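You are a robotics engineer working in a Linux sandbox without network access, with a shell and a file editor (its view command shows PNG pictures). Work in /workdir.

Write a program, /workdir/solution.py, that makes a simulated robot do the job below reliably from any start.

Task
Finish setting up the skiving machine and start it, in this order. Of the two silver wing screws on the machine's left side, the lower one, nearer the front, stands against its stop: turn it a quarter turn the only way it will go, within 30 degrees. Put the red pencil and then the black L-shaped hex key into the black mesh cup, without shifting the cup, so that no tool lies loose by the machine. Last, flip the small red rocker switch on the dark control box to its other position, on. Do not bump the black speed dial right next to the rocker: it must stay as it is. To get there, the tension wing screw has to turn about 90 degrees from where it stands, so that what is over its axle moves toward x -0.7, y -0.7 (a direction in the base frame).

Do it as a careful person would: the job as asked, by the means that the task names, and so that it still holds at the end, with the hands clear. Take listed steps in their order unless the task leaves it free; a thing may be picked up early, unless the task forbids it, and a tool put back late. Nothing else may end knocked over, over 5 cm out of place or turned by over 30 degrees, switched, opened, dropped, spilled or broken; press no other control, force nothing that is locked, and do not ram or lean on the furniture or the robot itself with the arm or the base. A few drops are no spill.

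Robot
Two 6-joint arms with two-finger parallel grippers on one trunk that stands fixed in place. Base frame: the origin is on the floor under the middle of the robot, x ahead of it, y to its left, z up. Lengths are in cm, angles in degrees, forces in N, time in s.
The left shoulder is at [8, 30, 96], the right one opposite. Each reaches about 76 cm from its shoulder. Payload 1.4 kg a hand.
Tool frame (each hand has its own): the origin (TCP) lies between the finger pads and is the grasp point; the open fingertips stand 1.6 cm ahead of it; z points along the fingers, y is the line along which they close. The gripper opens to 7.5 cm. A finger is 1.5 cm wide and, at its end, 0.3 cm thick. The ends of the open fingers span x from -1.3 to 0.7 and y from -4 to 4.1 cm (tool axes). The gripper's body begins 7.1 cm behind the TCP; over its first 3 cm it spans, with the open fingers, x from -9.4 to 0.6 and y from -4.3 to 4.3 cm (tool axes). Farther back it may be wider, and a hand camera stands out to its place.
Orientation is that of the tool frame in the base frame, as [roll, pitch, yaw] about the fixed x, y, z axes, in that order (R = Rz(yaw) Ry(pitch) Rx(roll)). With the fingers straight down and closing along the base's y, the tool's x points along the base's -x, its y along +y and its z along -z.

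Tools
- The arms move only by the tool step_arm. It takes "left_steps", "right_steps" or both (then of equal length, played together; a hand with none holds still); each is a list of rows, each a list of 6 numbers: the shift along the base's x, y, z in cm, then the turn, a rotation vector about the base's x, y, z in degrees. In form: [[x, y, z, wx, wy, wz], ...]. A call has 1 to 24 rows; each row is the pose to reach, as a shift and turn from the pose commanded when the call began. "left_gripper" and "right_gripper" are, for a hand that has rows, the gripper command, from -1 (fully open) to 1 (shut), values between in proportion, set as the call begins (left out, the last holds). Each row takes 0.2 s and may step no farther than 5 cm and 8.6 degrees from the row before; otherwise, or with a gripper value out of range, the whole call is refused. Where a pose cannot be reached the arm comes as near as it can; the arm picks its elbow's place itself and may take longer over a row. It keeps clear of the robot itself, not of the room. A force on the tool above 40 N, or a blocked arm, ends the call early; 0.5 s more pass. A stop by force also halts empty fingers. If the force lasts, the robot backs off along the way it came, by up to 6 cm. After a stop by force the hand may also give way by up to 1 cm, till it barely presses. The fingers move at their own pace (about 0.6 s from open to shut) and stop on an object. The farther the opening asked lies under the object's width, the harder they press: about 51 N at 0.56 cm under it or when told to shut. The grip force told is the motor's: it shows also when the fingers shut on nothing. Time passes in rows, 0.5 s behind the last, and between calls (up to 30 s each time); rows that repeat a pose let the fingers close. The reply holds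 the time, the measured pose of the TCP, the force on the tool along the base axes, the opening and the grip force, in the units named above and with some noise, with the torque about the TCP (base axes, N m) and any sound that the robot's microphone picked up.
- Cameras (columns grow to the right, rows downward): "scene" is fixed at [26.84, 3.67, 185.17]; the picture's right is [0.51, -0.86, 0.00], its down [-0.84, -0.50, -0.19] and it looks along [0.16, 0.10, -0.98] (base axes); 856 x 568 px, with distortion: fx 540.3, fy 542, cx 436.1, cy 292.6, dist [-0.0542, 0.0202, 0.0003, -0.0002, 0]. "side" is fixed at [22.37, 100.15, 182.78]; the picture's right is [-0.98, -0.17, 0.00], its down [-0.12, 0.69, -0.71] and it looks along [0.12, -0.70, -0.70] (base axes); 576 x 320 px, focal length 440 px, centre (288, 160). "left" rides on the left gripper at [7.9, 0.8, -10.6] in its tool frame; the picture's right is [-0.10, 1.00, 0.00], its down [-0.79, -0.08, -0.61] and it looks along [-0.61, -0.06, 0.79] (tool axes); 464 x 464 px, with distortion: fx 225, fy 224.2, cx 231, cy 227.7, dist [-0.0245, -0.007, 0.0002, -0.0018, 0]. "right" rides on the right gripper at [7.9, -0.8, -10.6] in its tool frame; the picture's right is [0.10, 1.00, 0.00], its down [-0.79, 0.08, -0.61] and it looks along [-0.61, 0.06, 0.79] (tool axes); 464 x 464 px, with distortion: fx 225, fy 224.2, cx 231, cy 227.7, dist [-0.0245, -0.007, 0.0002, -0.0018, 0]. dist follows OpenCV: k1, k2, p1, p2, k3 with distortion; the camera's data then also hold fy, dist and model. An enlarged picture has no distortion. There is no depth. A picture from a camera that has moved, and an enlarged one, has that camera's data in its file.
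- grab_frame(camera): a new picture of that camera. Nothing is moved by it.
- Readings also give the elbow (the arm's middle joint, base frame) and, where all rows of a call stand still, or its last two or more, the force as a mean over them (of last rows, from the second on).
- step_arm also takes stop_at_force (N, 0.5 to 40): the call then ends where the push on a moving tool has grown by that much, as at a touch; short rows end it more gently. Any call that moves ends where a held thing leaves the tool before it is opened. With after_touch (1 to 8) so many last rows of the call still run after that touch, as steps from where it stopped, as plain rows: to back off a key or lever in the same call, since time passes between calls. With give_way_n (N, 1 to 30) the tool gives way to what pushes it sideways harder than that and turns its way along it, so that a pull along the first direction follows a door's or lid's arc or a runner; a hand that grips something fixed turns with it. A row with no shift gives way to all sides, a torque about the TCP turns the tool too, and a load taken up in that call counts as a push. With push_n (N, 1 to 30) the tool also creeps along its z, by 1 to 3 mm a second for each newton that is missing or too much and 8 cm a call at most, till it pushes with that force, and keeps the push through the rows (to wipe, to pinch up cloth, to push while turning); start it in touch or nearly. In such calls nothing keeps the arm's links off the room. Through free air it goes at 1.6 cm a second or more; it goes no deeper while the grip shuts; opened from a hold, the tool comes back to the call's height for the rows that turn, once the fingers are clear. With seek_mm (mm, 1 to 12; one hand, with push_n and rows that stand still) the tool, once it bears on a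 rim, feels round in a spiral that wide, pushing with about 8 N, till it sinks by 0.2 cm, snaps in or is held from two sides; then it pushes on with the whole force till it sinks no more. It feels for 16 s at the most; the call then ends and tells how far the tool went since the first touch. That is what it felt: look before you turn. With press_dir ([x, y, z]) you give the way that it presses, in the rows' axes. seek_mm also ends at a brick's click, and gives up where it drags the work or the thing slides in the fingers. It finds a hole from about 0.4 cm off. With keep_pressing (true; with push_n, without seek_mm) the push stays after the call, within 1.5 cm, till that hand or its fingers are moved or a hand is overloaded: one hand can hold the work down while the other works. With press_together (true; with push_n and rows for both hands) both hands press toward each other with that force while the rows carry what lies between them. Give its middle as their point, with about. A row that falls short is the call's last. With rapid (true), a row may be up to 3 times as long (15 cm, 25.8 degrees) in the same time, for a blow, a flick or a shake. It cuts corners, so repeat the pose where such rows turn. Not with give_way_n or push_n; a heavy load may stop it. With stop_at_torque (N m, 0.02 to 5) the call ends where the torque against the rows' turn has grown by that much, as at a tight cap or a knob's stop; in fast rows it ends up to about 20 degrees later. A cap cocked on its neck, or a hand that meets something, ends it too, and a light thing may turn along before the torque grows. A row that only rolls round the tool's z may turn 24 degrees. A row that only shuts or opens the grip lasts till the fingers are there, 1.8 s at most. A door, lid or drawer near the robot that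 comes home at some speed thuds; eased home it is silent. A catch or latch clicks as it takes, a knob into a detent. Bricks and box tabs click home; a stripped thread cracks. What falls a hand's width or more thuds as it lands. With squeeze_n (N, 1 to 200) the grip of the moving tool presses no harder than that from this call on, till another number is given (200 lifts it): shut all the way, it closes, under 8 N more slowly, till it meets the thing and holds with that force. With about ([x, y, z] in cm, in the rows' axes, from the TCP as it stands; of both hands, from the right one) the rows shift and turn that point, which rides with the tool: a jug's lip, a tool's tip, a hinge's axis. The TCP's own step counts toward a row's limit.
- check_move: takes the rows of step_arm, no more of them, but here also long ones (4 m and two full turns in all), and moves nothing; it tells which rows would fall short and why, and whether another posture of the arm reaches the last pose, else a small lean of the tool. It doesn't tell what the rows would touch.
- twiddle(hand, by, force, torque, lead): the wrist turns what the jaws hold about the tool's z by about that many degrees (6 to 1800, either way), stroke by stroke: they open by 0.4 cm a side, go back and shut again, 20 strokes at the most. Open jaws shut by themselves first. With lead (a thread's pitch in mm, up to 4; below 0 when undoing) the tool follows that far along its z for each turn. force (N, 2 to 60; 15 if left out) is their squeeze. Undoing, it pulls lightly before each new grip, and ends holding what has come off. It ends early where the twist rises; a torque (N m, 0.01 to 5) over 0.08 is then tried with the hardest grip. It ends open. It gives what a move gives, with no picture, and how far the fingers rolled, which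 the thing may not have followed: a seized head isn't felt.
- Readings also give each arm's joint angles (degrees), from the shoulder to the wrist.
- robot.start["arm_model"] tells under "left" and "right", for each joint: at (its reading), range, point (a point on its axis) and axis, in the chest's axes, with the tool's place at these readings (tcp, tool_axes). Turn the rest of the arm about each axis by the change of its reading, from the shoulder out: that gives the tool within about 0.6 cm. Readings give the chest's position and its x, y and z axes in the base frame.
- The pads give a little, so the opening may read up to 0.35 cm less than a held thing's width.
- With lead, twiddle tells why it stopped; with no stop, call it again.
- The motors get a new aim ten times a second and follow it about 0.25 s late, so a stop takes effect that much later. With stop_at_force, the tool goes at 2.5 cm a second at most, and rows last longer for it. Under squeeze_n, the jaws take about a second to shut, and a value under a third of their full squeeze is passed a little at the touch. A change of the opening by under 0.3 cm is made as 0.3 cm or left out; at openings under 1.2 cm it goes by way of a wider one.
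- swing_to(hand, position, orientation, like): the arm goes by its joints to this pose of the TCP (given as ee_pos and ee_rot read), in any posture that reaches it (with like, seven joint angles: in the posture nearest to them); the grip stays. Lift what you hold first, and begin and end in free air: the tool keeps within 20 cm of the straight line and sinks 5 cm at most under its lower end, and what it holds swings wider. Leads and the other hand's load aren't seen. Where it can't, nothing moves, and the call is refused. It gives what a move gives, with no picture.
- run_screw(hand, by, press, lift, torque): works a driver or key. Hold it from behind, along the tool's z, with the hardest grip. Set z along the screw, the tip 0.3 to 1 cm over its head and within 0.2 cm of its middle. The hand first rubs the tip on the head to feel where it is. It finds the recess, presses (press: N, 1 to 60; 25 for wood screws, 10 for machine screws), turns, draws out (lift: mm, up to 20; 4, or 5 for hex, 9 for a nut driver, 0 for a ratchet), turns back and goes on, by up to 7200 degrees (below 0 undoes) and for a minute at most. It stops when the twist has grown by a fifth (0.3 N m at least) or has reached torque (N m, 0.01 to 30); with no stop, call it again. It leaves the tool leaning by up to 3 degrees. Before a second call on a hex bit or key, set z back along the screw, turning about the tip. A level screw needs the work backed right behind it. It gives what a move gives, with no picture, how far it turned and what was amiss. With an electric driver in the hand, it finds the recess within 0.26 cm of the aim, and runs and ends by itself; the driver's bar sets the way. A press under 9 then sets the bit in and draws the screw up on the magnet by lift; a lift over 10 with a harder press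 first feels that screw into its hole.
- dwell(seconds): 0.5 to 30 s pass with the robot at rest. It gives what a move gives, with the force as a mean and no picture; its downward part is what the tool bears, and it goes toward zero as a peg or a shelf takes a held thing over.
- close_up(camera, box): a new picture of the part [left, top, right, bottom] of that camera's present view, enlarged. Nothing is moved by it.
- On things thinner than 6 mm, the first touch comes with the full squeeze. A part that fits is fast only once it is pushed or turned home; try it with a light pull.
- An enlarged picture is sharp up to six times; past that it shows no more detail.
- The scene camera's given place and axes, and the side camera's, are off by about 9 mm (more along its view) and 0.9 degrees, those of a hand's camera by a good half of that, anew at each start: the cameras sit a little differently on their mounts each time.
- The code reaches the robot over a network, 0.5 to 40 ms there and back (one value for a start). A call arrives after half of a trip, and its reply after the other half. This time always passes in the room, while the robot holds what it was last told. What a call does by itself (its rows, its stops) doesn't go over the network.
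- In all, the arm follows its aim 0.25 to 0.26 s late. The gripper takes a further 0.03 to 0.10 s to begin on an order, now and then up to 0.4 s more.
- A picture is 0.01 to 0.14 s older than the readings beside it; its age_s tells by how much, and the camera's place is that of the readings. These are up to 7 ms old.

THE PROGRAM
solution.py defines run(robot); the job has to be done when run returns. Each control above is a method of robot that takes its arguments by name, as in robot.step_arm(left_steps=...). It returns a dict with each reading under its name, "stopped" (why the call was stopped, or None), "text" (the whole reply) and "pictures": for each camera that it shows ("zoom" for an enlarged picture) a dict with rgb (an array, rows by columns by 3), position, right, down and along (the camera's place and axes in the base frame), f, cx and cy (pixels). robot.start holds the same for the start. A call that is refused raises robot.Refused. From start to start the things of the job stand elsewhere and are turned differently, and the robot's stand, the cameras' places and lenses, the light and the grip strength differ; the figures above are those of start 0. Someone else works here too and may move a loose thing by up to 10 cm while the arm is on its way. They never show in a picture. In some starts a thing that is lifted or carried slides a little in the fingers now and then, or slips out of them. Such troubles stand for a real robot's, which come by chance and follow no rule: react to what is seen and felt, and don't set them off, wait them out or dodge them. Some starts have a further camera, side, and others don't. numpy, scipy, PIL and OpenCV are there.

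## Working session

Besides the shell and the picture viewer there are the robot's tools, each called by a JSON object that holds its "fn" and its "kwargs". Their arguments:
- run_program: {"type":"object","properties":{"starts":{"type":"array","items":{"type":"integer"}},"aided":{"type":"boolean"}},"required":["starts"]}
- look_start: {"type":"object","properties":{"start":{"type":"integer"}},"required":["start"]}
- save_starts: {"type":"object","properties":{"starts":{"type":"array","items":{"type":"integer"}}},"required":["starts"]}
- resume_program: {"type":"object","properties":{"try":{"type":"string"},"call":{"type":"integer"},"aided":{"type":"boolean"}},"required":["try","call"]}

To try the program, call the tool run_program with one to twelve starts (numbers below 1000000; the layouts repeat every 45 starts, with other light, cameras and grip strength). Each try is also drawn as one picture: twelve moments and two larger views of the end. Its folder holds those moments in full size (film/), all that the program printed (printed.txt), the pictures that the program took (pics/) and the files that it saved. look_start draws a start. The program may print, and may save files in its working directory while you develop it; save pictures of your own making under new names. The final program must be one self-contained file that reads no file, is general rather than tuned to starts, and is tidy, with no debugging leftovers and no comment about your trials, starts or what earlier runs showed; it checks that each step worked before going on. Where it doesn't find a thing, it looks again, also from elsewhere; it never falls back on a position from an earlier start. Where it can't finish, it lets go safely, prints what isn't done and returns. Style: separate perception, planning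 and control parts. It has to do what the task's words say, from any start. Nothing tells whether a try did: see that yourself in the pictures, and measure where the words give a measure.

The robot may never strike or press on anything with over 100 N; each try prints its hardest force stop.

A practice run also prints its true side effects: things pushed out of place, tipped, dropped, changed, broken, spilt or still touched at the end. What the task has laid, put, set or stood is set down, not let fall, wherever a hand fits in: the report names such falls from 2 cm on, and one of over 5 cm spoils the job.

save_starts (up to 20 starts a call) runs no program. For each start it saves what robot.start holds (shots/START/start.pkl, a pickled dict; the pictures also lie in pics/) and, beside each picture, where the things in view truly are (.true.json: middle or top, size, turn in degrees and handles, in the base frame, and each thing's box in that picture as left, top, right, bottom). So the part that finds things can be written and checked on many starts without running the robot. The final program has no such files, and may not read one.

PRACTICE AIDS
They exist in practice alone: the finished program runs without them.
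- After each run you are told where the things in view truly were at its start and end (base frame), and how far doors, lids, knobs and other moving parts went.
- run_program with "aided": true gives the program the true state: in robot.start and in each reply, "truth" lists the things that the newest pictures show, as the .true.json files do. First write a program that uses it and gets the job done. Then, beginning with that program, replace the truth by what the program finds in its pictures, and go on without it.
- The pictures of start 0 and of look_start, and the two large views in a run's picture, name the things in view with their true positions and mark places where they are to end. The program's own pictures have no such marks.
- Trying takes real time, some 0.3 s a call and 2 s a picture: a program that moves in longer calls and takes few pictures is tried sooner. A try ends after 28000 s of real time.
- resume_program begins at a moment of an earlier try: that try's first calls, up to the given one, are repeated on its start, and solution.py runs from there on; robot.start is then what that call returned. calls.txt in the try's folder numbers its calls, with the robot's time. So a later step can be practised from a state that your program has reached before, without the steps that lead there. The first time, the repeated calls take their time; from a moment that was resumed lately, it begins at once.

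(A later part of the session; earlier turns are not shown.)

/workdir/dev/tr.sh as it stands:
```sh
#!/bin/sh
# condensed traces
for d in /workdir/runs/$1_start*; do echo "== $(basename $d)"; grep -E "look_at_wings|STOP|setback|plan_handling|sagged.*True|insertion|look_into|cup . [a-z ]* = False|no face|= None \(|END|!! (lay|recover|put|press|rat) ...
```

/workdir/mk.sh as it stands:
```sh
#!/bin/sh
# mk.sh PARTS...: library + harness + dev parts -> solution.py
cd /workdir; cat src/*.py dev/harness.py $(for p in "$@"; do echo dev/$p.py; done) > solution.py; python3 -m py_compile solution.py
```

```bash
cd /workdir && ./mk.sh none; cat dev/harness.py; ls dev
```

```text
import pickle,sys,time
LOG=[]; TRUTH={}
np.set_printoptions(precision=2,suppress=True,linewidth=200)
class Spy:
    "records everything"
    def __init__(s,robot):
        s.r=robot; s.start=robot.start; s.Refused=robot.Refused; s.tag=''; s.last=None; s.note(robot.start)
    def note(s,r):
        for t in r.get('truth') or []: TRUTH[t['name']]=t
    def __getattr__(s,name):
        f=getattr(s.r,name)
        def g(**kw):
            r=f(**kw); fr=sys._getframe(1); st=[]
            while fr: st.append(fr.f_code.co_name); fr=fr.f_back
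            st=[n for n in st[::-1] if n!='g']
            e=dict(kind=name,tag=s.tag,kw=kw,r={k:v for k,v in r.items() if k!='pictures'},stack=st[st.index('run'):])
            if r.get('pictures'): e['pic']=list(r['pictures'].values())[0]; e['read']=s.last; s.note(r)
            else: s.last=e['r']
            for l in r['text'].splitlines():
                if l.startswith('heard'): say(l)
            LOG.append(e); return r
        return g
_look=Arm.look
JOB=[]
def look(self,*a,**k):
    p=_look(self,*a,**k); J=JOB[0]
    LOG[-1].update(camera=self.camera,tool=self.pose,clear=np.packbits(p.clear),opening=self.opening,seen=dict(J.seen),machine=J.calibration and J.machine,
                   hold=tuple(J.hold) if len(self.load) else None); return p
Arm.look=look
_init=Job.__init__
def init(self,robot): _init(self,robot); JOB[:]=[self]
Job.__init__=init
_run=run
def run(robot):
    global RANDOM; RANDOM=np.random.default_rng(int(robot.start['pictures']['scene']['rgb'].sum()))
    try: (main if 'main' in globals() else _run)(Spy(robot))
    finally: pickle.dump(LOG,open('log.pkl','wb')); say('END cpu',round(time.process_time()),'t',LOG[-1]['r'].get('t'))
TRACE=open('trace.txt','w'); DEPTH=[0]
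def say(*a): print(len(LOG),' '*DEPTH[0],*a,file=TRACE,flush=True)
def brief(v):
    if isinstance(v,np.ndarray) and v.shape==(4,4): return f'<{origin(v).round(1)} {heading(v[:3,0]):.0f}>'
    if isinstance(v,np.ndarray): return str(v.round(1))
    if isinstance(v,Arm): return v.hand[0].upper()
    if isinstance(v,Fit): return f'{v.found}/{v.share:.2f}'
    if hasattr(v,'name'): return v.name
    if isinstance(v,(tuple,list)): return '('+' '.join(map(brief,v))+')'
    if isinstance(v,(float,np.floating)): return f'{v:.2f}'
    return str(v)[:30]
def traced(cls,name,extra=None,enter=False,first=2):
    f=getattr(cls,name)
    def g(self,*a,**k):
        if enter: say('>',name,*map(brief,a))
        DEPTH[0]+=1; n=len(DEBUG)
        try: r=f(self,*a,**k)
        except Failure as x: say('!!',name,x); raise
        finally: DEPTH[0]-=1
        if extra or not enter: say(name,*(() if enter else map(brief,a[:first])),'=',brief(r),extra(self,a,r,n) if extra else '')
        return r
    setattr(cls,name,g)
def tr(name):
    t=TRUTH.get({'cup':'pen pot','control box':'skiver switch','screw':'tension wing screw'}.get(name,name))
    return t and (f"T{t['centre']} {t['now']}" if 'now' in t else f"T{t['centre']} {t.get('yaw')} {t.get('tilt')} {t.get('foot_top_z') if name!='cup' else ''}")
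def armstate(A): return f"{brief(A.pose)} aim-{(origin(A.aim)-origin(A.pose)).round(1)} w{A.opening} F{A.reading('force')}"
traced(Job,'spot',lambda s,a,r,n:f'{brief(DEBUG[n:])} {tr(a[1].name)}')
traced(Job,'look_into_cup',lambda s,a,r,n:f"{brief([d for d in DEBUG[n:] if not isinstance(d,Fit)])} {brief(s.in_cup and origin(s.in_cup[0].pose))} {tr('pencil')} {tr('cup')}")
traced(Job,'look_at_wings',lambda s,a,r,n:f"{brief(DEBUG[n:])} {tr('screw')}")
traced(Job,'look_at_rocker',lambda s,a,r,n:f"{brief(DEBUG[-1])} {tr('control box')}")
traced(Job,'has_sagged',lambda s,a,r,n:f'th {DEBUG[-1][0]} {DEBUG[-1][1]:.2f} {tr(a[1].name)} {armstate(a[0])}')
_fh=measure_held
def measure_held(tool,pics,f,a):
    r=_fh(tool,pics,f,a)
    if len(a)==100: say(f'slide {DEBUG[-1][0]:.2f} {DEBUG[-1][1]:.2f}')
    return r
traced(Job,'plan_stroke'); traced(Job,'plan_handling',first=1); traced(Job,'come_down',lambda s,a,r,n:armstate(a[0]))
traced(Job,'lower_into_cup',lambda s,a,r,n:f"{brief([d for d in DEBUG[n:] if isinstance(d[0],Fit)])} {tr(a[1].name)} {tr('cup')}")
traced(Job,'plan_press',lambda s,a,r,n:r and f'dip {np.degrees(np.arcsin(-r.pose[2,2])):.0f}')
for n in ('ratchet','pick_up','insert','lay_down','put_away','recover','press_rocker'): traced(Job,n,enter=True)
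_play=Arm.play
def play(self,*a,**k):
    try: r=_play(self,*a,**k)
    except Setback as x:
        if 'changed by as much' not in str(x): say('STOP',x,armstate(self))
        raise
    if 'press_down' in LOG[-1]['stack']: say('press',armstate(self))
    return r
Arm.play=play
_face=Job.face
def face(self,arm,target,*a,**k):
    r=_face(self,arm,target,*a,**k)
    if not r: say('no face',brief(arm),brief(target))
    return r
Job.face=face
_pi=Job.plan_insertion
def pi(self,arm,tool,held):
    r=_pi(self,arm,tool,held)
    if len(arm.load) and r: say('insertion',brief(r),'dip',np.degrees(np.arcsin(-r.pose[2,2])).round(),'gap',round(11.8-r.rise,1))
    return r
Job.plan_insertion=pi
_rw=read_wings
def read_wings(p,m): LOG[-1].update(tag=f'wing{len(LOG)}',M=m); return _rw(p,m)
base.py
coll.py
coll2.py
common.py
e1.py
e2.py
e3.py
e4.py
e5.py
e6.py
e7.py
e8.py
ed.py
err.pkl
f1.py
f2.py
f3.py
fake.py
fine.py
g1.py
g2.py
harness.py
holds.pkl
holds.py
kin.py
layouts.py
lib.py
lines0.pkl
lines3d.py
lines4.py
lines_b.pkl
lines_m.pkl
match3.pkl
model0.py
mont.py
mounts.pkl
none.py
pick_edges.py
poses1.pkl
sel.pkl
select_edges.py
sfm.py
sfm0.pkl
sfm1.pkl
sfm2.pkl
sfm3.pkl
sfm3.py
sfm3b.py
show.py
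stats.pkl
summ.py
t1.py
t10.py
t11.py
t12.py
t13.py
t14.py
t15.py
t16.py
t17.py
t18.py
t19.py
t2.py
t20.py
t21.py
t22.py
t23.py
t24.py
t25.py
t26.py
t27.py
t28.py
t29.py
t3.py
t30.py
t31.py
t32.py
t33.py
t34.py
t35.py
t36.py
t37.py
t38.py
t39.py
t4.py
t40.py
t41.py
t42.py
t5.py
t6.py
t7.py
t8.py
t9.py
table.txt
tk.py
tr.sh
util.py
views.py
views0.pkl
views1.pkl
```

{"fn": "run_program", "kwargs": {"starts": [0,2,3,6,8,10,11,13], "aided": true}}

```text
start 0: the program ran to its end; ended at 454 s after 240 calls; force stops 0; side effects: none; picture: runs/031_start0/film.png
truly, at the start (base frame, cm): tension wing screw middle [57.5, 49.8, 83.3], turned to -180.0 degrees (shut -180.0, open 180.0); pencil middle [30.2, 19.0, 78.4], turned -52.0 degrees; pen pot middle [58.3, -9.8, 82.9], turned 157.0 degrees; hex key middle [38.7, 3.9, 78.2], turned 4.0 degrees; skiver switch middle [74.6, 0.6, 83.1], turned to 9.0 degrees (shut 9.0, open -9.0); speed dial middle [78.1, -3.1, 83.4], turned to -45.0 degrees (shut -45.0, open 45.0); chestnut trial strip middle [37.8, 34.3, 78.1], turned -49.0 degrees; tan leather offcut middle [42.9, 25.9, 78.1], turned -15.0 degrees; roller tilt knob middle [48.5, 37.6, 82.9], turned to 0.0 degrees (shut -180.0, open 180.0); brown leather middle [53.6, 35.3, 87.9], turned to 0.6 degrees (shut 0.0, open 80.0); small knurled knob middle [54.2, 33.5, 83.9], turned to 0.0 degrees (shut -180.0, open 180.0); tan leather pocket middle [55.6, 37.3, 89.2], turned -45.0 degrees; tan leather pocket middle [29.3, 40.7, 78.4], turned -41.0 degrees; brown leather middle [27.3, 38.3, 78.4], turned to -0.0 degrees (shut 0.0, open 80.0); brown leather middle [31.3, 42.9, 78.4], turned to -0.0 degrees (shut 0.0, open 80.0); brown leather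 middle [57.5, 39.2, 90.4], turned to -0.5 degrees (shut 0.0, open 80.0)
truly, at the end (base frame, cm): tension wing screw middle [57.5, 49.8, 83.3], turned to -92.9 degrees (shut -180.0, open 180.0); pencil middle [57.9, -11.5, 85.6], turned -122.0 degrees; pen pot middle [58.3, -9.7, 82.9], turned 157.0 degrees; hex key middle [58.4, -9.5, 82.1], turned 126.0 degrees; skiver switch middle [74.6, 0.7, 83.1], turned to -8.9 degrees (shut 9.0, open -9.0); speed dial middle [78.1, -3.1, 83.4], turned to -45.0 degrees (shut -45.0, open 45.0); foot lift lever middle [57.7, 37.5, 103.7], turned to -0.0 degrees (shut 0.0, open 60.0); thickness dial middle [65.8, 40.0, 108.0], turned to 0.0 degrees (shut -60.0, open 120.0); tan leather pocket middle [55.6, 37.3, 89.2], turned -45.0 degrees; brown leather middle [53.6, 35.3, 87.9], turned to 0.6 degrees (shut 0.0, open 80.0); brown leather middle [57.5, 39.2, 90.4], turned to -0.5 degrees (shut 0.0, open 80.0); presser foot middle [62.5, 38.1, 95.3], slid to 0.06 (shut 0.0, open 0.8); roller tilt knob middle [48.5, 37.6, 82.9], turned to 0.0 degrees (shut -180.0, open 180.0); tan leather pocket middle [29.4, 40.7, 78.4], turned -41.0 degrees; brown leather middle [31.3, 42.9, 78.4], turned to -0.0 degrees (shut 0.0, open 80.0); brown leather middle [27.3, 38.3, 78.4], turned to -0.0 degrees (shut 0.0, open 80.0)
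truly, parts that move: tension wing screw turns from -180 (shut) to 180 (open) degrees: -180 at the start, -180 to -92.9 on the way, -92.9 at the end; skiver switch turns from 9 (shut) to -9 (open) degrees: 9 at the start, -9 to 9 on the way, -8.9 at the end; speed dial turns from -45 (shut) to 45 (open) degrees: -45 at the start, -45 to -45 on the way, -45 at the end; roller tilt knob turns from -180 (shut) to 180 (open) degrees: 0 at the start, 0 to 0 on the way, 0 at the end; brown leather turns from 0 (shut) to 80 (open) degrees: 0.6 at the start, 0.6 to 0.6 on the way, 0.6 at the end; small knurled knob turns from -180 (shut) to 180 (open) degrees: 0 at the start, 0 to 0 on the way, 0 at the end; brown leather turns from 0 (shut) to 80 (open) degrees: -0 at the start, -0 to -0 on the way, -0 at the end; brown leather turns from 0 (shut) to 80 (open) degrees: -0 at the start, -0 to -0 on the way, -0 at the end
All done.

start 2: the program ran to its end; ended at 448 s after 242 calls; force stops 0; side effects: none; picture: runs/031_start2/film.png
truly, at the start (base frame, cm): tension wing screw middle [57.5, 49.8, 83.3], turned to -180.0 degrees (shut -180.0, open 180.0); pencil middle [33.2, 12.4, 78.4], turned 62.0 degrees; pen pot middle [57.6, -7.0, 82.9], turned -134.0 degrees; hex key middle [40.7, -4.4, 78.2], turned -157.0 degrees; skiver switch middle [74.6, 0.6, 83.1], turned to 9.0 degrees (shut 9.0, open -9.0); speed dial middle [78.1, -3.1, 83.4], turned to -45.0 degrees (shut -45.0, open 45.0); tan leather offcut middle [43.4, 32.2, 78.1], turned -15.0 degrees; chestnut trial strip middle [37.8, 34.3, 78.1], turned -49.0 degrees; roller tilt knob middle [48.5, 37.6, 82.9], turned to 0.0 degrees (shut -180.0, open 180.0); brown leather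 middle [53.6, 35.3, 87.9], turned to 0.6 degrees (shut 0.0, open 80.0); small knurled knob middle [54.2, 33.5, 83.9], turned to 0.0 degrees (shut -180.0, open 180.0); tan leather pocket middle [55.6, 37.3, 89.2], turned -45.0 degrees; tan leather pocket middle [29.3, 40.7, 78.4], turned -41.0 degrees; brown leather middle [27.3, 38.3, 78.4], turned to -0.0 degrees (shut 0.0, open 80.0); brown leather middle [31.3, 42.9, 78.4], turned to -0.0 degrees (shut 0.0, open 80.0); brown leather middle [33.6, 46.2, 78.4], turned to -0.0 degrees (shut 0.0, open 80.0)
truly, at the end (base frame, cm): tension wing screw middle [57.5, 49.8, 83.3], turned to -92.2 degrees (shut -180.0, open 180.0); pencil middle [57.6, -9.4, 85.5], turned 70.0 degrees; pen pot middle [57.7, -7.7, 82.9], turned -133.0 degrees; hex key middle [57.7, -7.5, 82.0], turned 140.0 degrees; skiver switch middle [74.6, 0.7, 83.1], turned to -8.9 degrees (shut 9.0, open -9.0); speed dial middle [78.1, -3.1, 83.4], turned to -45.0 degrees (shut -45.0, open 45.0); foot lift lever middle [57.7, 37.5, 103.7], turned to -0.0 degrees (shut 0.0, open 60.0); thickness dial middle [65.8, 40.0, 108.0], turned to 0.0 degrees (shut -60.0, open 120.0); tan leather pocket middle [55.6, 37.3, 89.2], turned -45.0 degrees; brown leather middle [53.6, 35.3, 87.9], turned to 0.6 degrees (shut 0.0, open 80.0); brown leather middle [57.5, 39.2, 90.4], turned to -0.5 degrees (shut 0.0, open 80.0); presser foot middle [62.5, 38.1, 95.3], slid to 0.06 (shut 0.0, open 0.8); roller tilt knob middle [48.5, 37.6, 82.9], turned to 0.0 degrees (shut -180.0, open 180.0); brown leather middle [31.3, 42.9, 78.4], turned to -0.0 degrees (shut 0.0, open 80.0); tan leather pocket middle [29.4, 40.7, 78.4], turned -41.0 degrees; brown leather middle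 [27.4, 38.4, 78.4], turned to -0.0 degrees (shut 0.0, open 80.0)
truly, parts that move: tension wing screw turns from -180 (shut) to 180 (open) degrees: -180 at the start, -180 to -92.2 on the way, -92.2 at the end; skiver switch turns from 9 (shut) to -9 (open) degrees: 9 at the start, -9 to 9 on the way, -8.9 at the end; speed dial turns from -45 (shut) to 45 (open) degrees: -45 at the start, -45 to -45 on the way, -45 at the end; roller tilt knob turns from -180 (shut) to 180 (open) degrees: 0 at the start, 0 to 0 on the way, 0 at the end; brown leather turns from 0 (shut) to 80 (open) degrees: 0.6 at the start, 0.6 to 0.6 on the way, 0.6 at the end; small knurled knob turns from -180 (shut) to 180 (open) degrees: 0 at the start, 0 to 0 on the way, 0 at the end; brown leather turns from 0 (shut) to 80 (open) degrees: -0 at the start, -0 to -0 on the way, -0 at the end; brown leather turns from 0 (shut) to 80 (open) degrees: -0 at the start, -0 to -0 on the way, -0 at the end
All done.

start 3: the program ran to its end; ended at 596 s after 300 calls; force stops 0; side effects: none; picture: runs/031_start3/film.png
truly, at the start (base frame, cm): tension wing screw middle [75.9, 14.5, 83.3], turned to -180.0 degrees (shut -180.0, open 180.0); pencil middle [36.5, 12.6, 78.4], turned 80.0 degrees; pen pot middle [46.4, -26.7, 82.9], turned -143.0 degrees; hex key middle [25.2, -13.9, 78.2], turned 94.0 degrees; skiver switch middle [53.2, -32.3, 83.1], turned to 9.0 degrees (shut 9.0, open -9.0); speed dial middle [53.0, -37.4, 83.4], turned to -45.0 degrees (shut -45.0, open 45.0); brown leather middle [46.4, 27.8, 78.4], turned to -0.0 degrees (shut 0.0, open 80.0); tan leather pocket middle [49.5, 28.0, 78.4], turned -86.0 degrees; brown leather middle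 [52.5, 28.2, 78.4], turned to -0.0 degrees (shut 0.0, open 80.0); brown leather middle [56.5, 28.9, 78.4], turned to -0.0 degrees (shut 0.0, open 80.0); chestnut trial strip middle [51.0, 17.5, 78.1], turned -94.0 degrees; chestnut leather pocket middle [59.5, 28.5, 78.4], turned -97.0 degrees; chestnut leather offcut middle [58.1, -20.0, 78.1], turned -140.0 degrees; brown leather middle [62.5, 28.1, 78.4], turned to -0.0 degrees (shut 0.0, open 80.0); roller tilt knob middle [60.9, 12.3, 82.9], turned to 0.0 degrees (shut -180.0, open 180.0); brown leather middle [66.5, 27.5, 78.4], turned to 0.0 degrees (shut 0.0, open 80.0)
truly, at the end (base frame, cm): tension wing screw middle [75.9, 14.5, 83.3], turned to -89.3 degrees (shut -180.0, open 180.0); pencil middle [47.0, -24.9, 85.7], turned 103.0 degrees; pen pot middle [46.4, -26.7, 82.9], turned -143.0 degrees; hex key middle [45.9, -25.4, 82.9], turned -147.0 degrees; skiver switch middle [53.2, -32.3, 83.1], turned to -9.0 degrees (shut 9.0, open -9.0); speed dial middle [53.0, -37.4, 83.4], turned to -45.0 degrees (shut -45.0, open 45.0); brown leather middle [46.5, 27.7, 78.4], turned to -0.0 degrees (shut 0.0, open 80.0)
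truly, parts that move: tension wing screw turns from -180 (shut) to 180 (open) degrees: -180 at the start, -180 to -77.1 on the way, -89.3 at the end; skiver switch turns from 9 (shut) to -9 (open) degrees: 9 at the start, -9 to 9 on the way, -9 at the end; speed dial turns from -45 (shut) to 45 (open) degrees: -45 at the start, -45 to -45 on the way, -45 at the end; brown leather turns from 0 (shut) to 80 (open) degrees: -0 at the start, -0 to -0 on the way, -0 at the end; brown leather turns from 0 (shut) to 80 (open) degrees: -0 at the start, -0 to -0 on the way, -0 at the end; brown leather turns from 0 (shut) to 80 (open) degrees: -0 at the start, -0 to -0 on the way, -0 at the end; brown leather turns from 0 (shut) to 80 (open) degrees: -0 at the start, -0 to -0 on the way, -0 at the end; roller tilt knob turns from -180 (shut) to 180 (open) degrees: 0 at the start, 0 to 0 on the way, 0 at the end
All done.

start 6: the program ran to its end; ended at 276 s after 138 calls; force stops 0; side effects: none; picture: runs/031_start6/film.png
truly, at the start (base frame, cm): tension wing screw middle [75.9, 14.5, 83.3], turned to -180.0 degrees (shut -180.0, open 180.0); pencil middle [34.1, 13.8, 78.4], turned 8.0 degrees; pen pot middle [41.9, -7.5, 82.9], turned -8.0 degrees; hex key middle [26.3, -7.3, 78.2], turned 3.0 degrees; skiver switch middle [53.2, -32.3, 83.1], turned to 9.0 degrees (shut 9.0, open -9.0); speed dial middle [53.0, -37.4, 83.4], turned to -45.0 degrees (shut -45.0, open 45.0); brown leather middle [46.4, 27.8, 78.4], turned to -0.0 degrees (shut 0.0, open 80.0); tan leather pocket middle [49.5, 28.0, 78.4], turned -86.0 degrees; brown leather middle [52.5, 28.2, 78.4], turned to -0.0 degrees (shut 0.0, open 80.0); chestnut leather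 offcut middle [50.2, -20.0, 78.1], turned -140.0 degrees; chestnut trial strip middle [51.0, 17.5, 78.1], turned -94.0 degrees; brown leather middle [56.5, 28.9, 78.4], turned to -0.0 degrees (shut 0.0, open 80.0); chestnut leather pocket middle [59.5, 28.5, 78.4], turned -97.0 degrees; brown leather middle [62.5, 28.1, 78.4], turned to -0.0 degrees (shut 0.0, open 80.0); tan leather offcut middle [48.7, 8.0, 78.1], turned -60.0 degrees; roller tilt knob middle [60.9, 12.3, 82.9], turned to 0.0 degrees (shut -180.0, open 180.0)
truly, at the end (base frame, cm): tension wing screw middle [75.9, 14.5, 83.3], turned to -180.0 degrees (shut -180.0, open 180.0); pencil middle [34.1, 13.8, 78.4], turned 8.0 degrees; pen pot middle [41.9, -7.5, 82.9], turned -8.0 degrees; hex key middle [26.3, -7.3, 78.2], turned 3.0 degrees; skiver switch middle [53.2, -32.3, 83.1], turned to 9.0 degrees (shut 9.0, open -9.0); speed dial middle [53.0, -37.4, 83.4], turned to -45.0 degrees (shut -45.0, open 45.0)
truly, parts that move: tension wing screw turns from -180 (shut) to 180 (open) degrees: -180 at the start, -180 to -180 on the way, -180 at the end; skiver switch turns from 9 (shut) to -9 (open) degrees: 9 at the start, 9 to 9 on the way, 9 at the end; speed dial turns from -45 (shut) to 45 (open) degrees: -45 at the start, -45 to -45 on the way, -45 at the end; brown leather turns from 0 (shut) to 80 (open) degrees: -0 at the start, -0 to -0 on the way, -0 at the end; brown leather turns from 0 (shut) to 80 (open) degrees: -0 at the start, -0 to -0 on the way, -0 at the end; brown leather turns from 0 (shut) to 80 (open) degrees: -0 at the start, -0 to -0 on the way, -0 at the end; brown leather turns from 0 (shut) to 80 (open) degrees: -0 at the start, -0 to -0 on the way, -0 at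 the end; roller tilt knob turns from -180 (shut) to 180 (open) degrees: 0 at the start, 0 to 0 on the way, 0 at the end
Stopped: the wing screw stands 90 degrees off a quarter turn. Not done: turning the wing screw, putting the pencil into the cup, putting the hex key into the cup, switching the machine on.

start 8: the program ran to its end; ended at 894 s after 441 calls; force stops 0; side effects: none; picture: runs/031_start8/film.png
truly, at the start (base frame, cm): tension wing screw middle [75.9, 9.5, 83.3], turned to -180.0 degrees (shut -180.0, open 180.0); pencil middle [44.4, -12.9, 78.4], turned -19.0 degrees; pen pot middle [44.4, -35.7, 82.9], turned 41.0 degrees; hex key middle [22.4, -19.7, 78.2], turned -44.0 degrees; skiver switch middle [53.2, -37.3, 83.1], turned to 9.0 degrees (shut 9.0, open -9.0); speed dial middle [53.0, -42.4, 83.4], turned to -45.0 degrees (shut -45.0, open 45.0); brown leather middle [46.4, 22.8, 78.4], turned to -0.0 degrees (shut 0.0, open 80.0); tan leather pocket middle [49.5, 23.0, 78.4], turned -86.0 degrees; brown leather middle [52.5, 23.2, 78.4], turned to -0.0 degrees (shut 0.0, open 80.0); brown leather middle [56.5, 23.9, 78.4], turned to -0.0 degrees (shut 0.0, open 80.0); chestnut leather pocket middle [59.5, 23.5, 78.4], turned -97.0 degrees; chestnut trial strip middle [51.0, 12.5, 78.1], turned -94.0 degrees; brown leather middle [62.5, 23.1, 78.4], turned to -0.0 degrees (shut 0.0, open 80.0); gridded work mat middle [59.5, 43.5, 78.1], turned -90.0 degrees; chestnut leather offcut middle [55.0, -31.8, 78.1], turned -142.0 degrees; tan back panel middle [62.8, 39.5, 78.4], turned -88.0 degrees
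truly, at the end (base frame, cm): tension wing screw middle [75.9, 9.5, 83.3], turned to -91.9 degrees (shut -180.0, open 180.0); pencil middle [44.0, -37.2, 85.5], turned 50.0 degrees; pen pot middle [44.4, -35.7, 82.9], turned 41.0 degrees; hex key middle [44.5, -35.6, 82.0], turned 134.0 degrees; skiver switch middle [53.2, -37.3, 83.1], turned to -9.0 degrees (shut 9.0, open -9.0); speed dial middle [53.0, -42.4, 83.4], turned to -45.0 degrees (shut -45.0, open 45.0)
truly, parts that move: tension wing screw turns from -180 (shut) to 180 (open) degrees: -180 at the start, -180 to -75.6 on the way, -91.9 at the end; skiver switch turns from 9 (shut) to -9 (open) degrees: 9 at the start, -9 to 9 on the way, -9 at the end; speed dial turns from -45 (shut) to 45 (open) degrees: -45 at the start, -45 to -45 on the way, -45 at the end; brown leather turns from 0 (shut) to 80 (open) degrees: -0 at the start, -0 to -0 on the way, -0 at the end; brown leather turns from 0 (shut) to 80 (open) degrees: -0 at the start, -0 to -0 on the way, -0 at the end; brown leather turns from 0 (shut) to 80 (open) degrees: -0 at the start, -0 to -0 on the way, -0 at the end; brown leather turns from 0 (shut) to 80 (open) degrees: -0 at the start, -0 to -0 on the way, -0 at the end; spindle feed knob turns from -180 (shut) to 180 (open) degrees: 0 at the start, 0 to 0 on the way, 0 at the end
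All done.

start 10: the program ran to its end; ended at 543 s after 280 calls; force stops 0; side effects: none; picture: runs/031_start10/film.png
truly, at the start (base frame, cm): tension wing screw middle [75.9, 14.5, 83.3], turned to -180.0 degrees (shut -180.0, open 180.0); pencil middle [31.1, 8.9, 78.4], turned -93.0 degrees; pen pot middle [33.6, -22.8, 82.9], turned -65.0 degrees; hex key middle [21.7, -0.3, 78.2], turned 39.0 degrees; skiver switch middle [53.2, -32.3, 83.1], turned to 9.0 degrees (shut 9.0, open -9.0); speed dial middle [53.0, -37.4, 83.4], turned to -45.0 degrees (shut -45.0, open 45.0); brown leather middle [46.4, 27.8, 78.4], turned to -0.0 degrees (shut 0.0, open 80.0); tan leather pocket middle [49.5, 28.0, 78.4], turned -86.0 degrees; brown leather middle [52.5, 28.2, 78.4], turned to -0.0 degrees (shut 0.0, open 80.0); chestnut leather offcut middle [47.4, -20.0, 78.1], turned -140.0 degrees; brown leather middle [56.5, 28.9, 78.4], turned to -0.0 degrees (shut 0.0, open 80.0); chestnut trial strip middle [51.0, 17.5, 78.1], turned -94.0 degrees; chestnut leather pocket middle [59.5, 28.5, 78.4], turned -97.0 degrees; brown leather middle [62.5, 28.1, 78.4], turned to -0.0 degrees (shut 0.0, open 80.0); tan leather offcut middle [45.9, 8.0, 78.1], turned -60.0 degrees; roller tilt knob middle [60.9, 12.3, 82.9], turned to 0.0 degrees (shut -180.0, open 180.0)
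truly, at the end (base frame, cm): tension wing screw middle [75.9, 14.5, 83.3], turned to -87.6 degrees (shut -180.0, open 180.0); pencil middle [34.2, -21.3, 85.5], turned -104.0 degrees; pen pot middle [33.6, -22.7, 82.9], turned -65.0 degrees; hex key middle [33.1, -21.4, 83.1], turned -157.0 degrees; skiver switch middle [53.2, -32.3, 83.1], turned to -9.0 degrees (shut 9.0, open -9.0); speed dial middle [53.0, -37.4, 83.4], turned to -45.0 degrees (shut -45.0, open 45.0); brown leather middle [46.4, 27.8, 78.4], turned to -0.0 degrees (shut 0.0, open 80.0); burnishing wheel middle [63.0, -50.8, 87.5], turned to 0.0 degrees (shut 0.0, open 360.0); tan leather pocket middle [49.5, 28.0, 78.4], turned -86.0 degrees
truly, parts that move: tension wing screw turns from -180 (shut) to 180 (open) degrees: -180 at the start, -180 to -87.6 on the way, -87.6 at the end; skiver switch turns from 9 (shut) to -9 (open) degrees: 9 at the start, -9 to 9 on the way, -9 at the end; speed dial turns from -45 (shut) to 45 (open) degrees: -45 at the start, -45 to -45 on the way, -45 at the end; brown leather turns from 0 (shut) to 80 (open) degrees: -0 at the start, -0 to -0 on the way, -0 at the end; brown leather turns from 0 (shut) to 80 (open) degrees: -0 at the start, -0 to -0 on the way, -0 at the end; brown leather turns from 0 (shut) to 80 (open) degrees: -0 at the start, -0 to -0 on the way, -0 at the end; brown leather turns from 0 (shut) to 80 (open) degrees: -0 at the start, -0 to -0 on the way, -0 at the end; roller tilt knob turns from -180 (shut) to 180 (open) degrees: 0 at the start, 0 to 0 on the way, 0 at the end
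All done.

start 11: the program ran to its end; ended at 404 s after 213 calls; force stops 0; side effects: none; picture: runs/031_start11/film.png
truly, at the start (base frame, cm): tension wing screw middle [43.4, 63.9, 83.3], turned to -180.0 degrees (shut -180.0, open 180.0); pencil middle [23.8, 26.9, 78.4], turned 39.0 degrees; pen pot middle [46.0, -3.5, 82.9], turned -43.0 degrees; hex key middle [26.5, 16.3, 78.2], turned 173.0 degrees; skiver switch middle [60.4, 14.8, 83.1], turned to 9.0 degrees (shut 9.0, open -9.0); speed dial middle [63.9, 11.0, 83.4], turned to -45.0 degrees (shut -45.0, open 45.0); brown leather middle [19.5, 60.3, 78.4], turned to -0.0 degrees (shut 0.0, open 80.0); chestnut leather pocket middle [21.9, 62.2, 78.4], turned -52.0 degrees; brown leather middle [24.3, 64.1, 78.4], turned to -0.0 degrees (shut 0.0, open 80.0); brown leather middle [17.2, 57.0, 78.4], turned to -0.0 degrees (shut 0.0, open 80.0); brown leather middle [27.5, 66.5, 78.4], turned to 0.0 degrees (shut 0.0, open 80.0); tan leather pocket middle [15.2, 54.8, 78.4], turned -41.0 degrees; skived tan pocket middle [29.3, 68.9, 78.4], turned 144.0 degrees; brown leather middle [13.2, 52.5, 78.4], turned to -0.0 degrees (shut 0.0, open 80.0); brown leather middle [31.1, 71.3, 78.4], turned to 0.0 degrees (shut 0.0, open 80.0); chestnut trial strip middle [23.7, 48.4, 78.1], turned -49.0 degrees
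truly, at the end (base frame, cm): tension wing screw middle [43.4, 63.9, 83.3], turned to -91.7 degrees (shut -180.0, open 180.0); pencil middle [46.0, -5.1, 85.6], turned -101.0 degrees; pen pot middle [46.0, -3.5, 82.9], turned -43.0 degrees; hex key middle [46.0, -3.0, 82.3], turned 160.0 degrees; skiver switch middle [60.5, 14.8, 83.1], turned to -9.0 degrees (shut 9.0, open -9.0); speed dial middle [63.9, 11.0, 83.4], turned to -45.0 degrees (shut -45.0, open 45.0); foot lift lever middle [43.6, 51.6, 103.7], turned to -0.0 degrees (shut 0.0, open 60.0); thickness dial middle [51.6, 54.2, 108.0], turned to 0.0 degrees (shut -60.0, open 120.0); presser foot middle [48.3, 52.2, 95.3], slid to 0.06 (shut 0.0, open 0.8); tan leather pocket middle [41.5, 51.4, 89.2], turned -45.0 degrees; brown leather middle [39.5, 49.5, 87.9], turned to 0.6 degrees (shut 0.0, open 80.0); brown leather middle [43.4, 53.4, 90.4], turned to -0.5 degrees (shut 0.0, open 80.0); emery roller middle [46.9, 51.8, 88.7], turned to 1108.5 degrees (shut 0.0, open 360.0); small knurled knob middle [40.0, 47.7, 83.9], turned to 0.0 degrees (shut -180.0, open 180.0); edge guide middle [50.3, 58.1, 91.8], slid to 0.0 (shut 0.0, open 0.5); roller tilt knob middle [34.4, 51.7, 82.9], turned to 0.0 degrees (shut -180.0, open 180.0)
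truly, parts that move: tension wing screw turns from -180 (shut) to 180 (open) degrees: -180 at the start, -180 to -91.7 on the way, -91.7 at the end; skiver switch turns from 9 (shut) to -9 (open) degrees: 9 at the start, -9 to 9 on the way, -9 at the end; speed dial turns from -45 (shut) to 45 (open) degrees: -45 at the start, -45 to -45 on the way, -45 at the end; brown leather turns from 0 (shut) to 80 (open) degrees: -0 at the start, -0 to -0 on the way, -0 at the end; brown leather turns from 0 (shut) to 80 (open) degrees: -0 at the start, -0 to -0 on the way, -0 at the end; brown leather turns from 0 (shut) to 80 (open) degrees: -0 at the start, -0 to -0 on the way, -0 at the end; brown leather turns from 0 (shut) to 80 (open) degrees: 0 at the start, 0 to 0 on the way, 0 at the end; brown leather turns from 0 (shut) to 80 (open) degrees: -0 at the start, -0 to -0 on the way, -0 at the end
All done.

start 13: the program ran to its end; ended at 863 s after 408 calls; force stops 0; side effects: none; picture: runs/031_start13/film.png
truly, at the start (base frame, cm): tension wing screw middle [75.9, 9.5, 83.3], turned to -180.0 degrees (shut -180.0, open 180.0); pencil middle [33.0, 19.1, 78.4], turned 129.0 degrees; pen pot middle [48.6, -10.9, 82.9], turned 47.0 degrees; hex key middle [24.3, -1.7, 78.2], turned -155.0 degrees; skiver switch middle [53.2, -37.3, 83.1], turned to 9.0 degrees (shut 9.0, open -9.0); speed dial middle [53.0, -42.4, 83.4], turned to -45.0 degrees (shut -45.0, open 45.0); brown leather middle [46.4, 22.8, 78.4], turned to -0.0 degrees (shut 0.0, open 80.0); tan leather pocket middle [49.5, 23.0, 78.4], turned -86.0 degrees; brown leather middle [52.5, 23.2, 78.4], turned to -0.0 degrees (shut 0.0, open 80.0); brown leather middle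 [56.5, 23.9, 78.4], turned to -0.0 degrees (shut 0.0, open 80.0); chestnut leather offcut middle [55.0, -20.3, 78.1], turned -140.0 degrees; chestnut leather pocket middle [59.5, 23.5, 78.4], turned -97.0 degrees; chestnut trial strip middle [51.0, 12.5, 78.1], turned -94.0 degrees; brown leather middle [62.5, 23.1, 78.4], turned to -0.0 degrees (shut 0.0, open 80.0); gridded work mat middle [59.5, 43.5, 78.1], turned -90.0 degrees; spindle feed knob middle [60.8, -15.5, 80.8], turned to 0.0 degrees (shut -180.0, open 180.0)
truly, at the end (base frame, cm): tension wing screw middle [75.9, 9.5, 83.3], turned to -91.1 degrees (shut -180.0, open 180.0); pencil middle [48.6, -9.4, 85.5], turned -99.0 degrees; pen pot middle [48.6, -10.9, 82.9], turned 47.0 degrees; hex key middle [49.4, -9.4, 83.0], turned -36.0 degrees; skiver switch middle [53.2, -37.3, 83.1], turned to -9.0 degrees (shut 9.0, open -9.0); speed dial middle [53.0, -42.4, 83.4], turned to -45.0 degrees (shut -45.0, open 45.0)
truly, parts that move: tension wing screw turns from -180 (shut) to 180 (open) degrees: -180 at the start, -180 to -63.1 on the way, -91.1 at the end; skiver switch turns from 9 (shut) to -9 (open) degrees: 9 at the start, -9 to 9 on the way, -9 at the end; speed dial turns from -45 (shut) to 45 (open) degrees: -45 at the start, -45 to -45 on the way, -45 at the end; brown leather turns from 0 (shut) to 80 (open) degrees: -0 at the start, -0 to -0 on the way, -0 at the end; brown leather turns from 0 (shut) to 80 (open) degrees: -0 at the start, -0 to -0 on the way, 0 at the end; brown leather turns from 0 (shut) to 80 (open) degrees: -0 at the start, -0 to -0 on the way, -0 at the end; brown leather turns from 0 (shut) to 80 (open) degrees: -0 at the start, -0 to -0 on the way, -0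 at the end; spindle feed knob turns from -180 (shut) to 180 (open) degrees: 0 at the start, 0 to 0 on the way, 0 at the end
All done.
```

```bash
cd /workdir && cat runs/031_start6/trace.txt | cut -c1-200; dev/tr.sh 031
```

```text
25  look_at_wings = 6 ((6 1.00 0.69)) T[75.9, 14.5, 83.3] -180.0
25  > ratchet 90
25   plan_stroke <[77.9 14.5 83.5] 0> = (-28 15 24) 
31   plan_stroke <[77.8 14.5 83.4] 0> = (-28 15 25) 
37   !! ratchet the machine is not made out from close by
43  look_at_wings = 6 ((6 1.22 0.72)) T[75.9, 14.5, 83.3] -180.0
43  > ratchet 90.00
43   plan_stroke <[77.9 14.4 83.5] 0> = (-28 15 24) 
49   plan_stroke <[77.9 14.5 83.5] 0> = (-28 15 24) 
55   !! ratchet the machine is not made out from close by
61  look_at_wings = 4 ((4 1.17 0.75)) T[75.9, 14.5, 83.3] -180.0
61  > ratchet 92.00
61   plan_stroke <[77.9 14.4 83.5] 0> = (-28 15 24) 
67   plan_stroke <[77.9 14.4 83.5] 0> = (-28 15 24) 
73   !! ratchet the machine is not made out from close by
79  look_at_wings = 4 ((4 1.14 0.64)) T[75.9, 14.5, 83.3] -180.0
79  > ratchet 92.00
79   plan_stroke <[77.9 14.4 83.5] 0> = (-28 15 24) 
85   plan_stroke <[77.9 14.5 83.5] 0> = (-28 15 24) 
91   !! ratchet the machine is not made out from close by
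97  look_at_wings = 6 ((6 1.05 0.63)) T[75.9, 14.5, 83.3] -180.0
97  > ratchet 90.00
97   plan_stroke <[77.9 14.4 83.5] 0> = (-28 15 24) 
103   plan_stroke <[77.9 14.4 83.5] 0> = (-28 15 24) 
109   !! ratchet the machine is not made out from close by
115  look_at_wings = 6 ((6 1.25 0.69)) T[75.9, 14.5, 83.3] -180.0
115  > ratchet 90.00
115   plan_stroke <[77.9 14.4 83.5] 0> = (-28 15 24) 
121   plan_stroke <[77.9 14.4 83.5] 0> = (-28 15 24) 
127   !! ratchet the machine is not made out from close by
133  look_at_wings = 6 ((6 1.36 0.53)) T[75.9, 14.5, 83.3] -180.0
138  END cpu 54 t 276.3
== 031_start0
22 look_at_wings = 6 ((6 1.21 0.66))  -180.0
57 look_at_wings = 92 ((92 1.08 0.79))  -92.9
96 plan_handling pencil = (L [-2. 0. 0. 10. 0. 0.] None 0.08) 
103 setback the pencil is not where it was
112 plan_handling pencil = (R [-2. 0. 0. 20. 0. 0.] None 0.03) 
126 insertion (<[59.5 -8. 90.1] 131> 11.17 0.06) dip 22.0 gap 0.6
153 look_into_cup pencil = True (0.99 0.81) [-0.1 -1.7 7.5] T[57.9, -11.3, 85.6] -109.0 73 [78.3, 92.9] T[58.3
163 plan_handling hex key = (L [-3.5 0. 0. 20. 14. 0. ] None 2.37) 
180 insertion (<[57.7 -6.6 90.9] 158> 9.42 2.32) dip 21.0 gap 2.4
208 look_into_cup hex key = True (0.98 0.91 0.91) [-0.3 -1.8 7.5] T[57.9, -11.5, 85.6] -122.0 80 [78.3, 92.9] 
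208 no face L [76.4 2.6 81.5]
229 STOP stopped in row 8 (left hand): the arm was blocked (hand on something outside); the commanded pose is 
240 END cpu 51 t 453.6
== 031_start10
29 look_at_wings = 4 ((8 0.80 0.74) (4 1.01 0.68))  -180.0
78 look_at_wings = 98 ((98 1.15 0.92))  -87.6
113 plan_handling pencil = (L [-2. 0. 0. 30. 0. 0.] None 0.11) 
128 insertion (<[ 33.7 -19.9 91.6] 60> 11.19 0.01) dip 14.0 gap 0.6
154 look_into_cup pencil = True (0.94 0.92) [0.3 1.7 7.5] T[33.7, -21.2, 85.5] -98.0 124 [78.2, 92.7] T[33.6, 
165 plan_handling hex key = (L [ 4.6 2.4 90. 0. 0. 0. ] <[29.8 5.5 78.2] 116> 4.49) 
172 spot L hex key = None (0.50 0.54) T[26.5, -6.0, 78.2] 48.0 0 [78.0, 78.5]
172 setback the hex key is not where it was
188 plan_handling hex key = (R [ -3.5 0. 180. 0. 0. 0. ] <[32. -5.8 78.2] -55> 4.18) 
215 plan_handling hex key = (R [-3.5 0. 0. 30. 0. 0. ] None 2.69) 
233 insertion (<[ 31.4 -21.7 89.8] 176> 10.29 2.46) dip 36.0 gap 1.5
258 look_into_cup hex key = True (0.93 0.95 0.93) [0.8 1.5 7.5] T[34.2, -21.3, 85.5] -104.0 123 [78.2, 92.8] T
280 END cpu 91 t 542.9
== 031_start11
22 look_at_wings = 2 ((2 0.98 0.55))  -180.0
57 look_at_wings = 96 ((96 1.07 0.66))  -91.7
96 plan_handling pencil = (L [ 2. 0. 180. 20. 0. 0.] None 0.01) 
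111 insertion (<[45.5 -3.8 90.6] 109> 11.41 0.01) dip 30.0 gap 0.4
137 look_into_cup pencil = True (0.98 0.85) [ 0.1 -1.7 7.5] T[45.8, -5.1, 85.6] -98.0 77 [78.3, 92.9] T[46.0, 
147 plan_handling hex key = (L [-3.5 0. 0. 20. 0. 0. ] None 2.48) 
163 insertion (<[44.2 -3.3 90. ] 158> 10.28 2.05) dip 26.0 gap 1.5
190 look_into_cup hex key = True (0.99 0.85 0.83) [ 0.2 -1.7 7.5] T[46.0, -5.1, 85.6] -101.0 77 [78.3, 92.9] T
213 END cpu 48 t 404.4
== 031_start13
32 look_at_wings = 6 ((6 1.30 0.69))  -180.0
44 !! ratchet the machine is not made out from close by
50 look_at_wings = 6 ((6 1.47 0.58))  -180.0
62 !! ratchet the machine is not made out from close by
68 look_at_wings = 6 ((6 1.32 0.69))  -180.0
84 !! ratchet the fingers are not on the collar
90 look_at_wings = 12 ((12 1.42 0.57))  -173.3
102 !! ratchet the machine is not made out from close by
108 look_at_wings = 12 ((12 1.35 0.58))  -173.3
197 look_at_wings = 124 ((124 1.07 0.65))  -63.1
236 look_at_wings = 94 ((94 1.14 0.70))  -91.1
270 plan_handling pencil = (L [ 2. 0. 180. 10. 0. 0.] None 0.15) 
277 setback the pencil is not where it was
287 plan_handling pencil = (R [-2. 0. 0. 20. 0. 0.] None 0.01) 
301 insertion (<[ 49.1 -11.1 91.1] -97> 11.33 0.00) dip 33.0 gap 0.5
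327 look_into_cup pencil = True (0.96 0.94) [0.3 1.6 7.5] T[48.9, -9.4, 85.4] -103.0 60 [78.2, 92.7] T[48.6, -
334 plan_handling hex key = (L [-3.5 0. 0. 20. 0. 0. ] None 1.95) 
353 insertion (<[ 49.3 -12. 89.5] 140> 10.42 2.15) dip 19.0 gap 1.4
381 look_into_cup hex key = True (0.94 0.85 0.91) [0.2 1.7 7.5] T[48.6, -9.4, 85.5] -99.0 58 [78.2, 92.8] T[48
408 END cpu 133 t 863.4
== 031_start2
22 look_at_wings = 6 ((6 1.11 0.59))  -180.0
57 look_at_wings = 94 ((94 1.17 0.81))  -92.2
93 plan_handling pencil = (L [-2. 0. 0. 20. 0. 0.] None 0.01) 
110 insertion (<[56. -7.6 91.1] 111> 11.34 0.02) dip 27.0 gap 0.5
138 look_into_cup pencil = True (0.92 0.84) [ 0.5 -2.9 8.4] T[57.5, -8.5, 85.5] 82.0 86 [78.2, 92.7] T[57.6, -
149 plan_handling hex key = (L [-3.5 0. 0. 20. 14. 10. ] None 2.42) 
169 insertion (<[57.2 -7.1 90.1] 97> 10.68 0.46) dip 24.0 gap 1.1
182 lower_into_cup L hex key = False ((12/0.92 [-0.2 -0.2 -0. ]) (16/0.84 [-0.2 -0.3 -0.1]) (14/0.50 [-0. -0.1
186 insertion (<[56.8 -8. 89.9] 117> 10.75 0.43) dip 27.0 gap 1.1
210 look_into_cup hex key = True (0.91 0.85 0.84) [ 0.1 -1.8 7.5] T[57.6, -9.4, 85.5] 70.0 91 [78.3, 92.8] T[5
228 STOP stopped in row 8 (left hand): the arm was blocked (hand on something outside); the commanded pose is 
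242 END cpu 47 t 448.5
== 031_start3
25 look_at_wings = 6 ((6 1.03 0.60))  -180.0
79 look_at_wings = 120 ((120 1.12 0.85))  -77.1
108 look_at_wings = 82 ((82 1.21 0.61))  -104.8
137 look_at_wings = 96 ((96 0.99 0.69))  -89.3
172 plan_handling pencil = (L [ 2. 0. 180. 20. 0. 0.] None 0.07) 
189 spot L cup = None (40/0.43 44/0.48) T[46.4, -26.7, 82.9] -143.0 0 
191 insertion (<[ 46.1 -25.6 91. ] -179> 10.89 0.16) dip 15.0 gap 0.9
218 look_into_cup pencil = True (0.88 0.91) [-0.8 1.5 7.5] T[45.3, -25.4, 85.6] 121.0 115 [78.3, 92.9] T[46.4,
228 plan_handling hex key = (R [-3.5 0. 0. 30. 0. 0. ] None 2.02) 
248 insertion (<[ 45.4 -27.7 89.7] -158> 10.22 2.22) dip 31.0 gap 1.6
273 look_into_cup hex key = True (0.96 0.76 0.94 0.98) [0.9 1.8 7.7] T[47.0, -24.9, 85.7] 103.0 104 [78.3, 93.
300 END cpu 78 t 596.3
== 031_start6
25 look_at_wings = 6 ((6 1.00 0.69))  -180.0
37 !! ratchet the machine is not made out from close by
43 look_at_wings = 6 ((6 1.22 0.72))  -180.0
55 !! ratchet the machine is not made out from close by
61 look_at_wings = 4 ((4 1.17 0.75))  -180.0
73 !! ratchet the machine is not made out from close by
79 look_at_wings = 4 ((4 1.14 0.64))  -180.0
91 !! ratchet the machine is not made out from close by
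97 look_at_wings = 6 ((6 1.05 0.63))  -180.0
109 !! ratchet the machine is not made out from close by
115 look_at_wings = 6 ((6 1.25 0.69))  -180.0
127 !! ratchet the machine is not made out from close by
133 look_at_wings = 6 ((6 1.36 0.53))  -180.0
138 END cpu 54 t 276.3
== 031_start8
25 look_at_wings = 6 ((6 1.32 0.57))  -180.0
84 look_at_wings = 110 ((110 1.06 0.69))  -75.6
113 look_at_wings = 92 ((92 1.14 0.72))  -91.9
146 plan_handling pencil = (R [ 2. 0. 180. 30. -14. 0.] None 0.55) 
162 insertion (<[ 44.4 -35.7 91.2] 123> 11.23 0.01) dip 32.0 gap 0.6
169 has_sagged R pencil = True th 5.0 0.75 T[44.4, -36.5, 99.6] 41.0 87 [91.1, 108.1] <[ 44.5 -35.8 102.8] 123
169 insertion (<[ 45.7 -36.2 91.3] 97> 11.34 0.00) dip 44.0 gap 0.5
193 look_into_cup pencil = True (0.95 0.85) [-0.6 -1.6 7.5] T[43.6, -37.0, 85.5] 55.0 115 [78.2, 92.8] T[44.4,
200 plan_handling hex key = (R [ 2.2 0. 180. 0. 0. 0. ] <[ 29.6 -16.4 78.2] 92> 3.87) 
225 plan_handling hex key = (R [-3.5 0. 0. 30. 0. 0. ] None 1.65) 
235 STOP stopped in row 8 (right hand): the held thing left the tool; the commanded pose is now the measured o
236 setback the hex key is not between the fingers
246 plan_handling hex key = (R [-3.5 0. 0. 30. 0. 0. ] None 1.73) 
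253 setback the hex key is not where it was
262 plan_handling hex key = (R [ -3.5 0. 180. 0. 0. 0. ] <[ 36.9 -23.1 78.2] -51> 3.75) 
287 plan_handling hex key = (R [-3.5 0. 0. 30. 0. 0. ] None 3.39) 
301 insertion (<[ 44.9 -34.4 89.4] 142> 10.69 1.70) dip 37.0 gap 1.1
342 look_into_cup hex key = False (0.93 0.51 0.84 0.58 0.84 0.66 0.85 0.77 0.86 0.64 0.83 0.73) [-0.4 -1.8 7.6
346 spot R hex key = None (0.03 0.38) T[44.5, -35.6, 82.0] 134.0 48 [78.3, 85.7]
349 spot R hex key = None (0.03 0.29) T[44.5, -35.6, 82.0] 134.0 48 [78.3, 85.7]
352 spot R hex key = None (0.18 0.38) T[44.5, -35.6, 82.0] 134.0 48 [78.3, 85.7]
354 spot R hex key = None (0.54) T[44.5, -35.6, 82.0] 134.0 48 [78.3, 85.7]
357 spot L hex key = None (0.32) T[44.5, -35.6, 82.0] 134.0 48 [78.3, 85.7]
360 spot R hex key = None (0.59) T[44.5, -35.6, 82.0] 134.0 48 [78.3, 85.7]
363 spot L hex key = None (0.39) T[44.5, -35.6, 82.0] 134.0 48 [78.3, 85.7]
366 spot R hex key = None (0.38) T[44.5, -35.6, 82.0] 134.0 48 [78.3, 85.7]
368 spot R hex key = None (0.57) T[44.5, -35.6, 82.0] 134.0 48 [78.3, 85.7]
371 spot R hex key = None (0.63 0.60) T[44.5, -35.6, 82.0] 134.0 48 [78.3, 85.7]
375 spot L hex key = None (0.32) T[44.5, -35.6, 82.0] 134.0 48 [78.3, 85.7]
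379 spot R hex key = None (0.60) T[44.5, -35.6, 82.0] 134.0 48 [78.3, 85.7]
383 spot L hex key = None (0.52) T[44.5, -35.6, 82.0] 134.0 48 [78.3, 85.7]
386 spot R hex key = None (0.33) T[44.5, -35.6, 82.0] 134.0 48 [78.3, 85.7]
388 spot R hex key = None (0.41) T[44.5, -35.6, 82.0] 134.0 48 [78.3, 85.7]
391 spot R hex key = None (0.35) T[44.5, -35.6, 82.0] 134.0 48 [78.3, 85.7]
396 spot L hex key = None (0.51) T[44.5, -35.6, 82.0] 134.0 48 [78.3, 85.7]
400 spot R hex key = None (0.51) T[44.5, -35.6, 82.0] 134.0 48 [78.3, 85.7]
405 spot L hex key = None (0.60 0.56) T[44.5, -35.6, 82.0] 134.0 48 [78.3, 85.7]
409 spot R hex key = None (0.51) T[44.5, -35.6, 82.0] 134.0 48 [78.3, 85.7]
411 spot R hex key = None (0.57) T[44.5, -35.6, 82.0] 134.0 48 [78.3, 85.7]
441 END cpu 112 t 894.4
```

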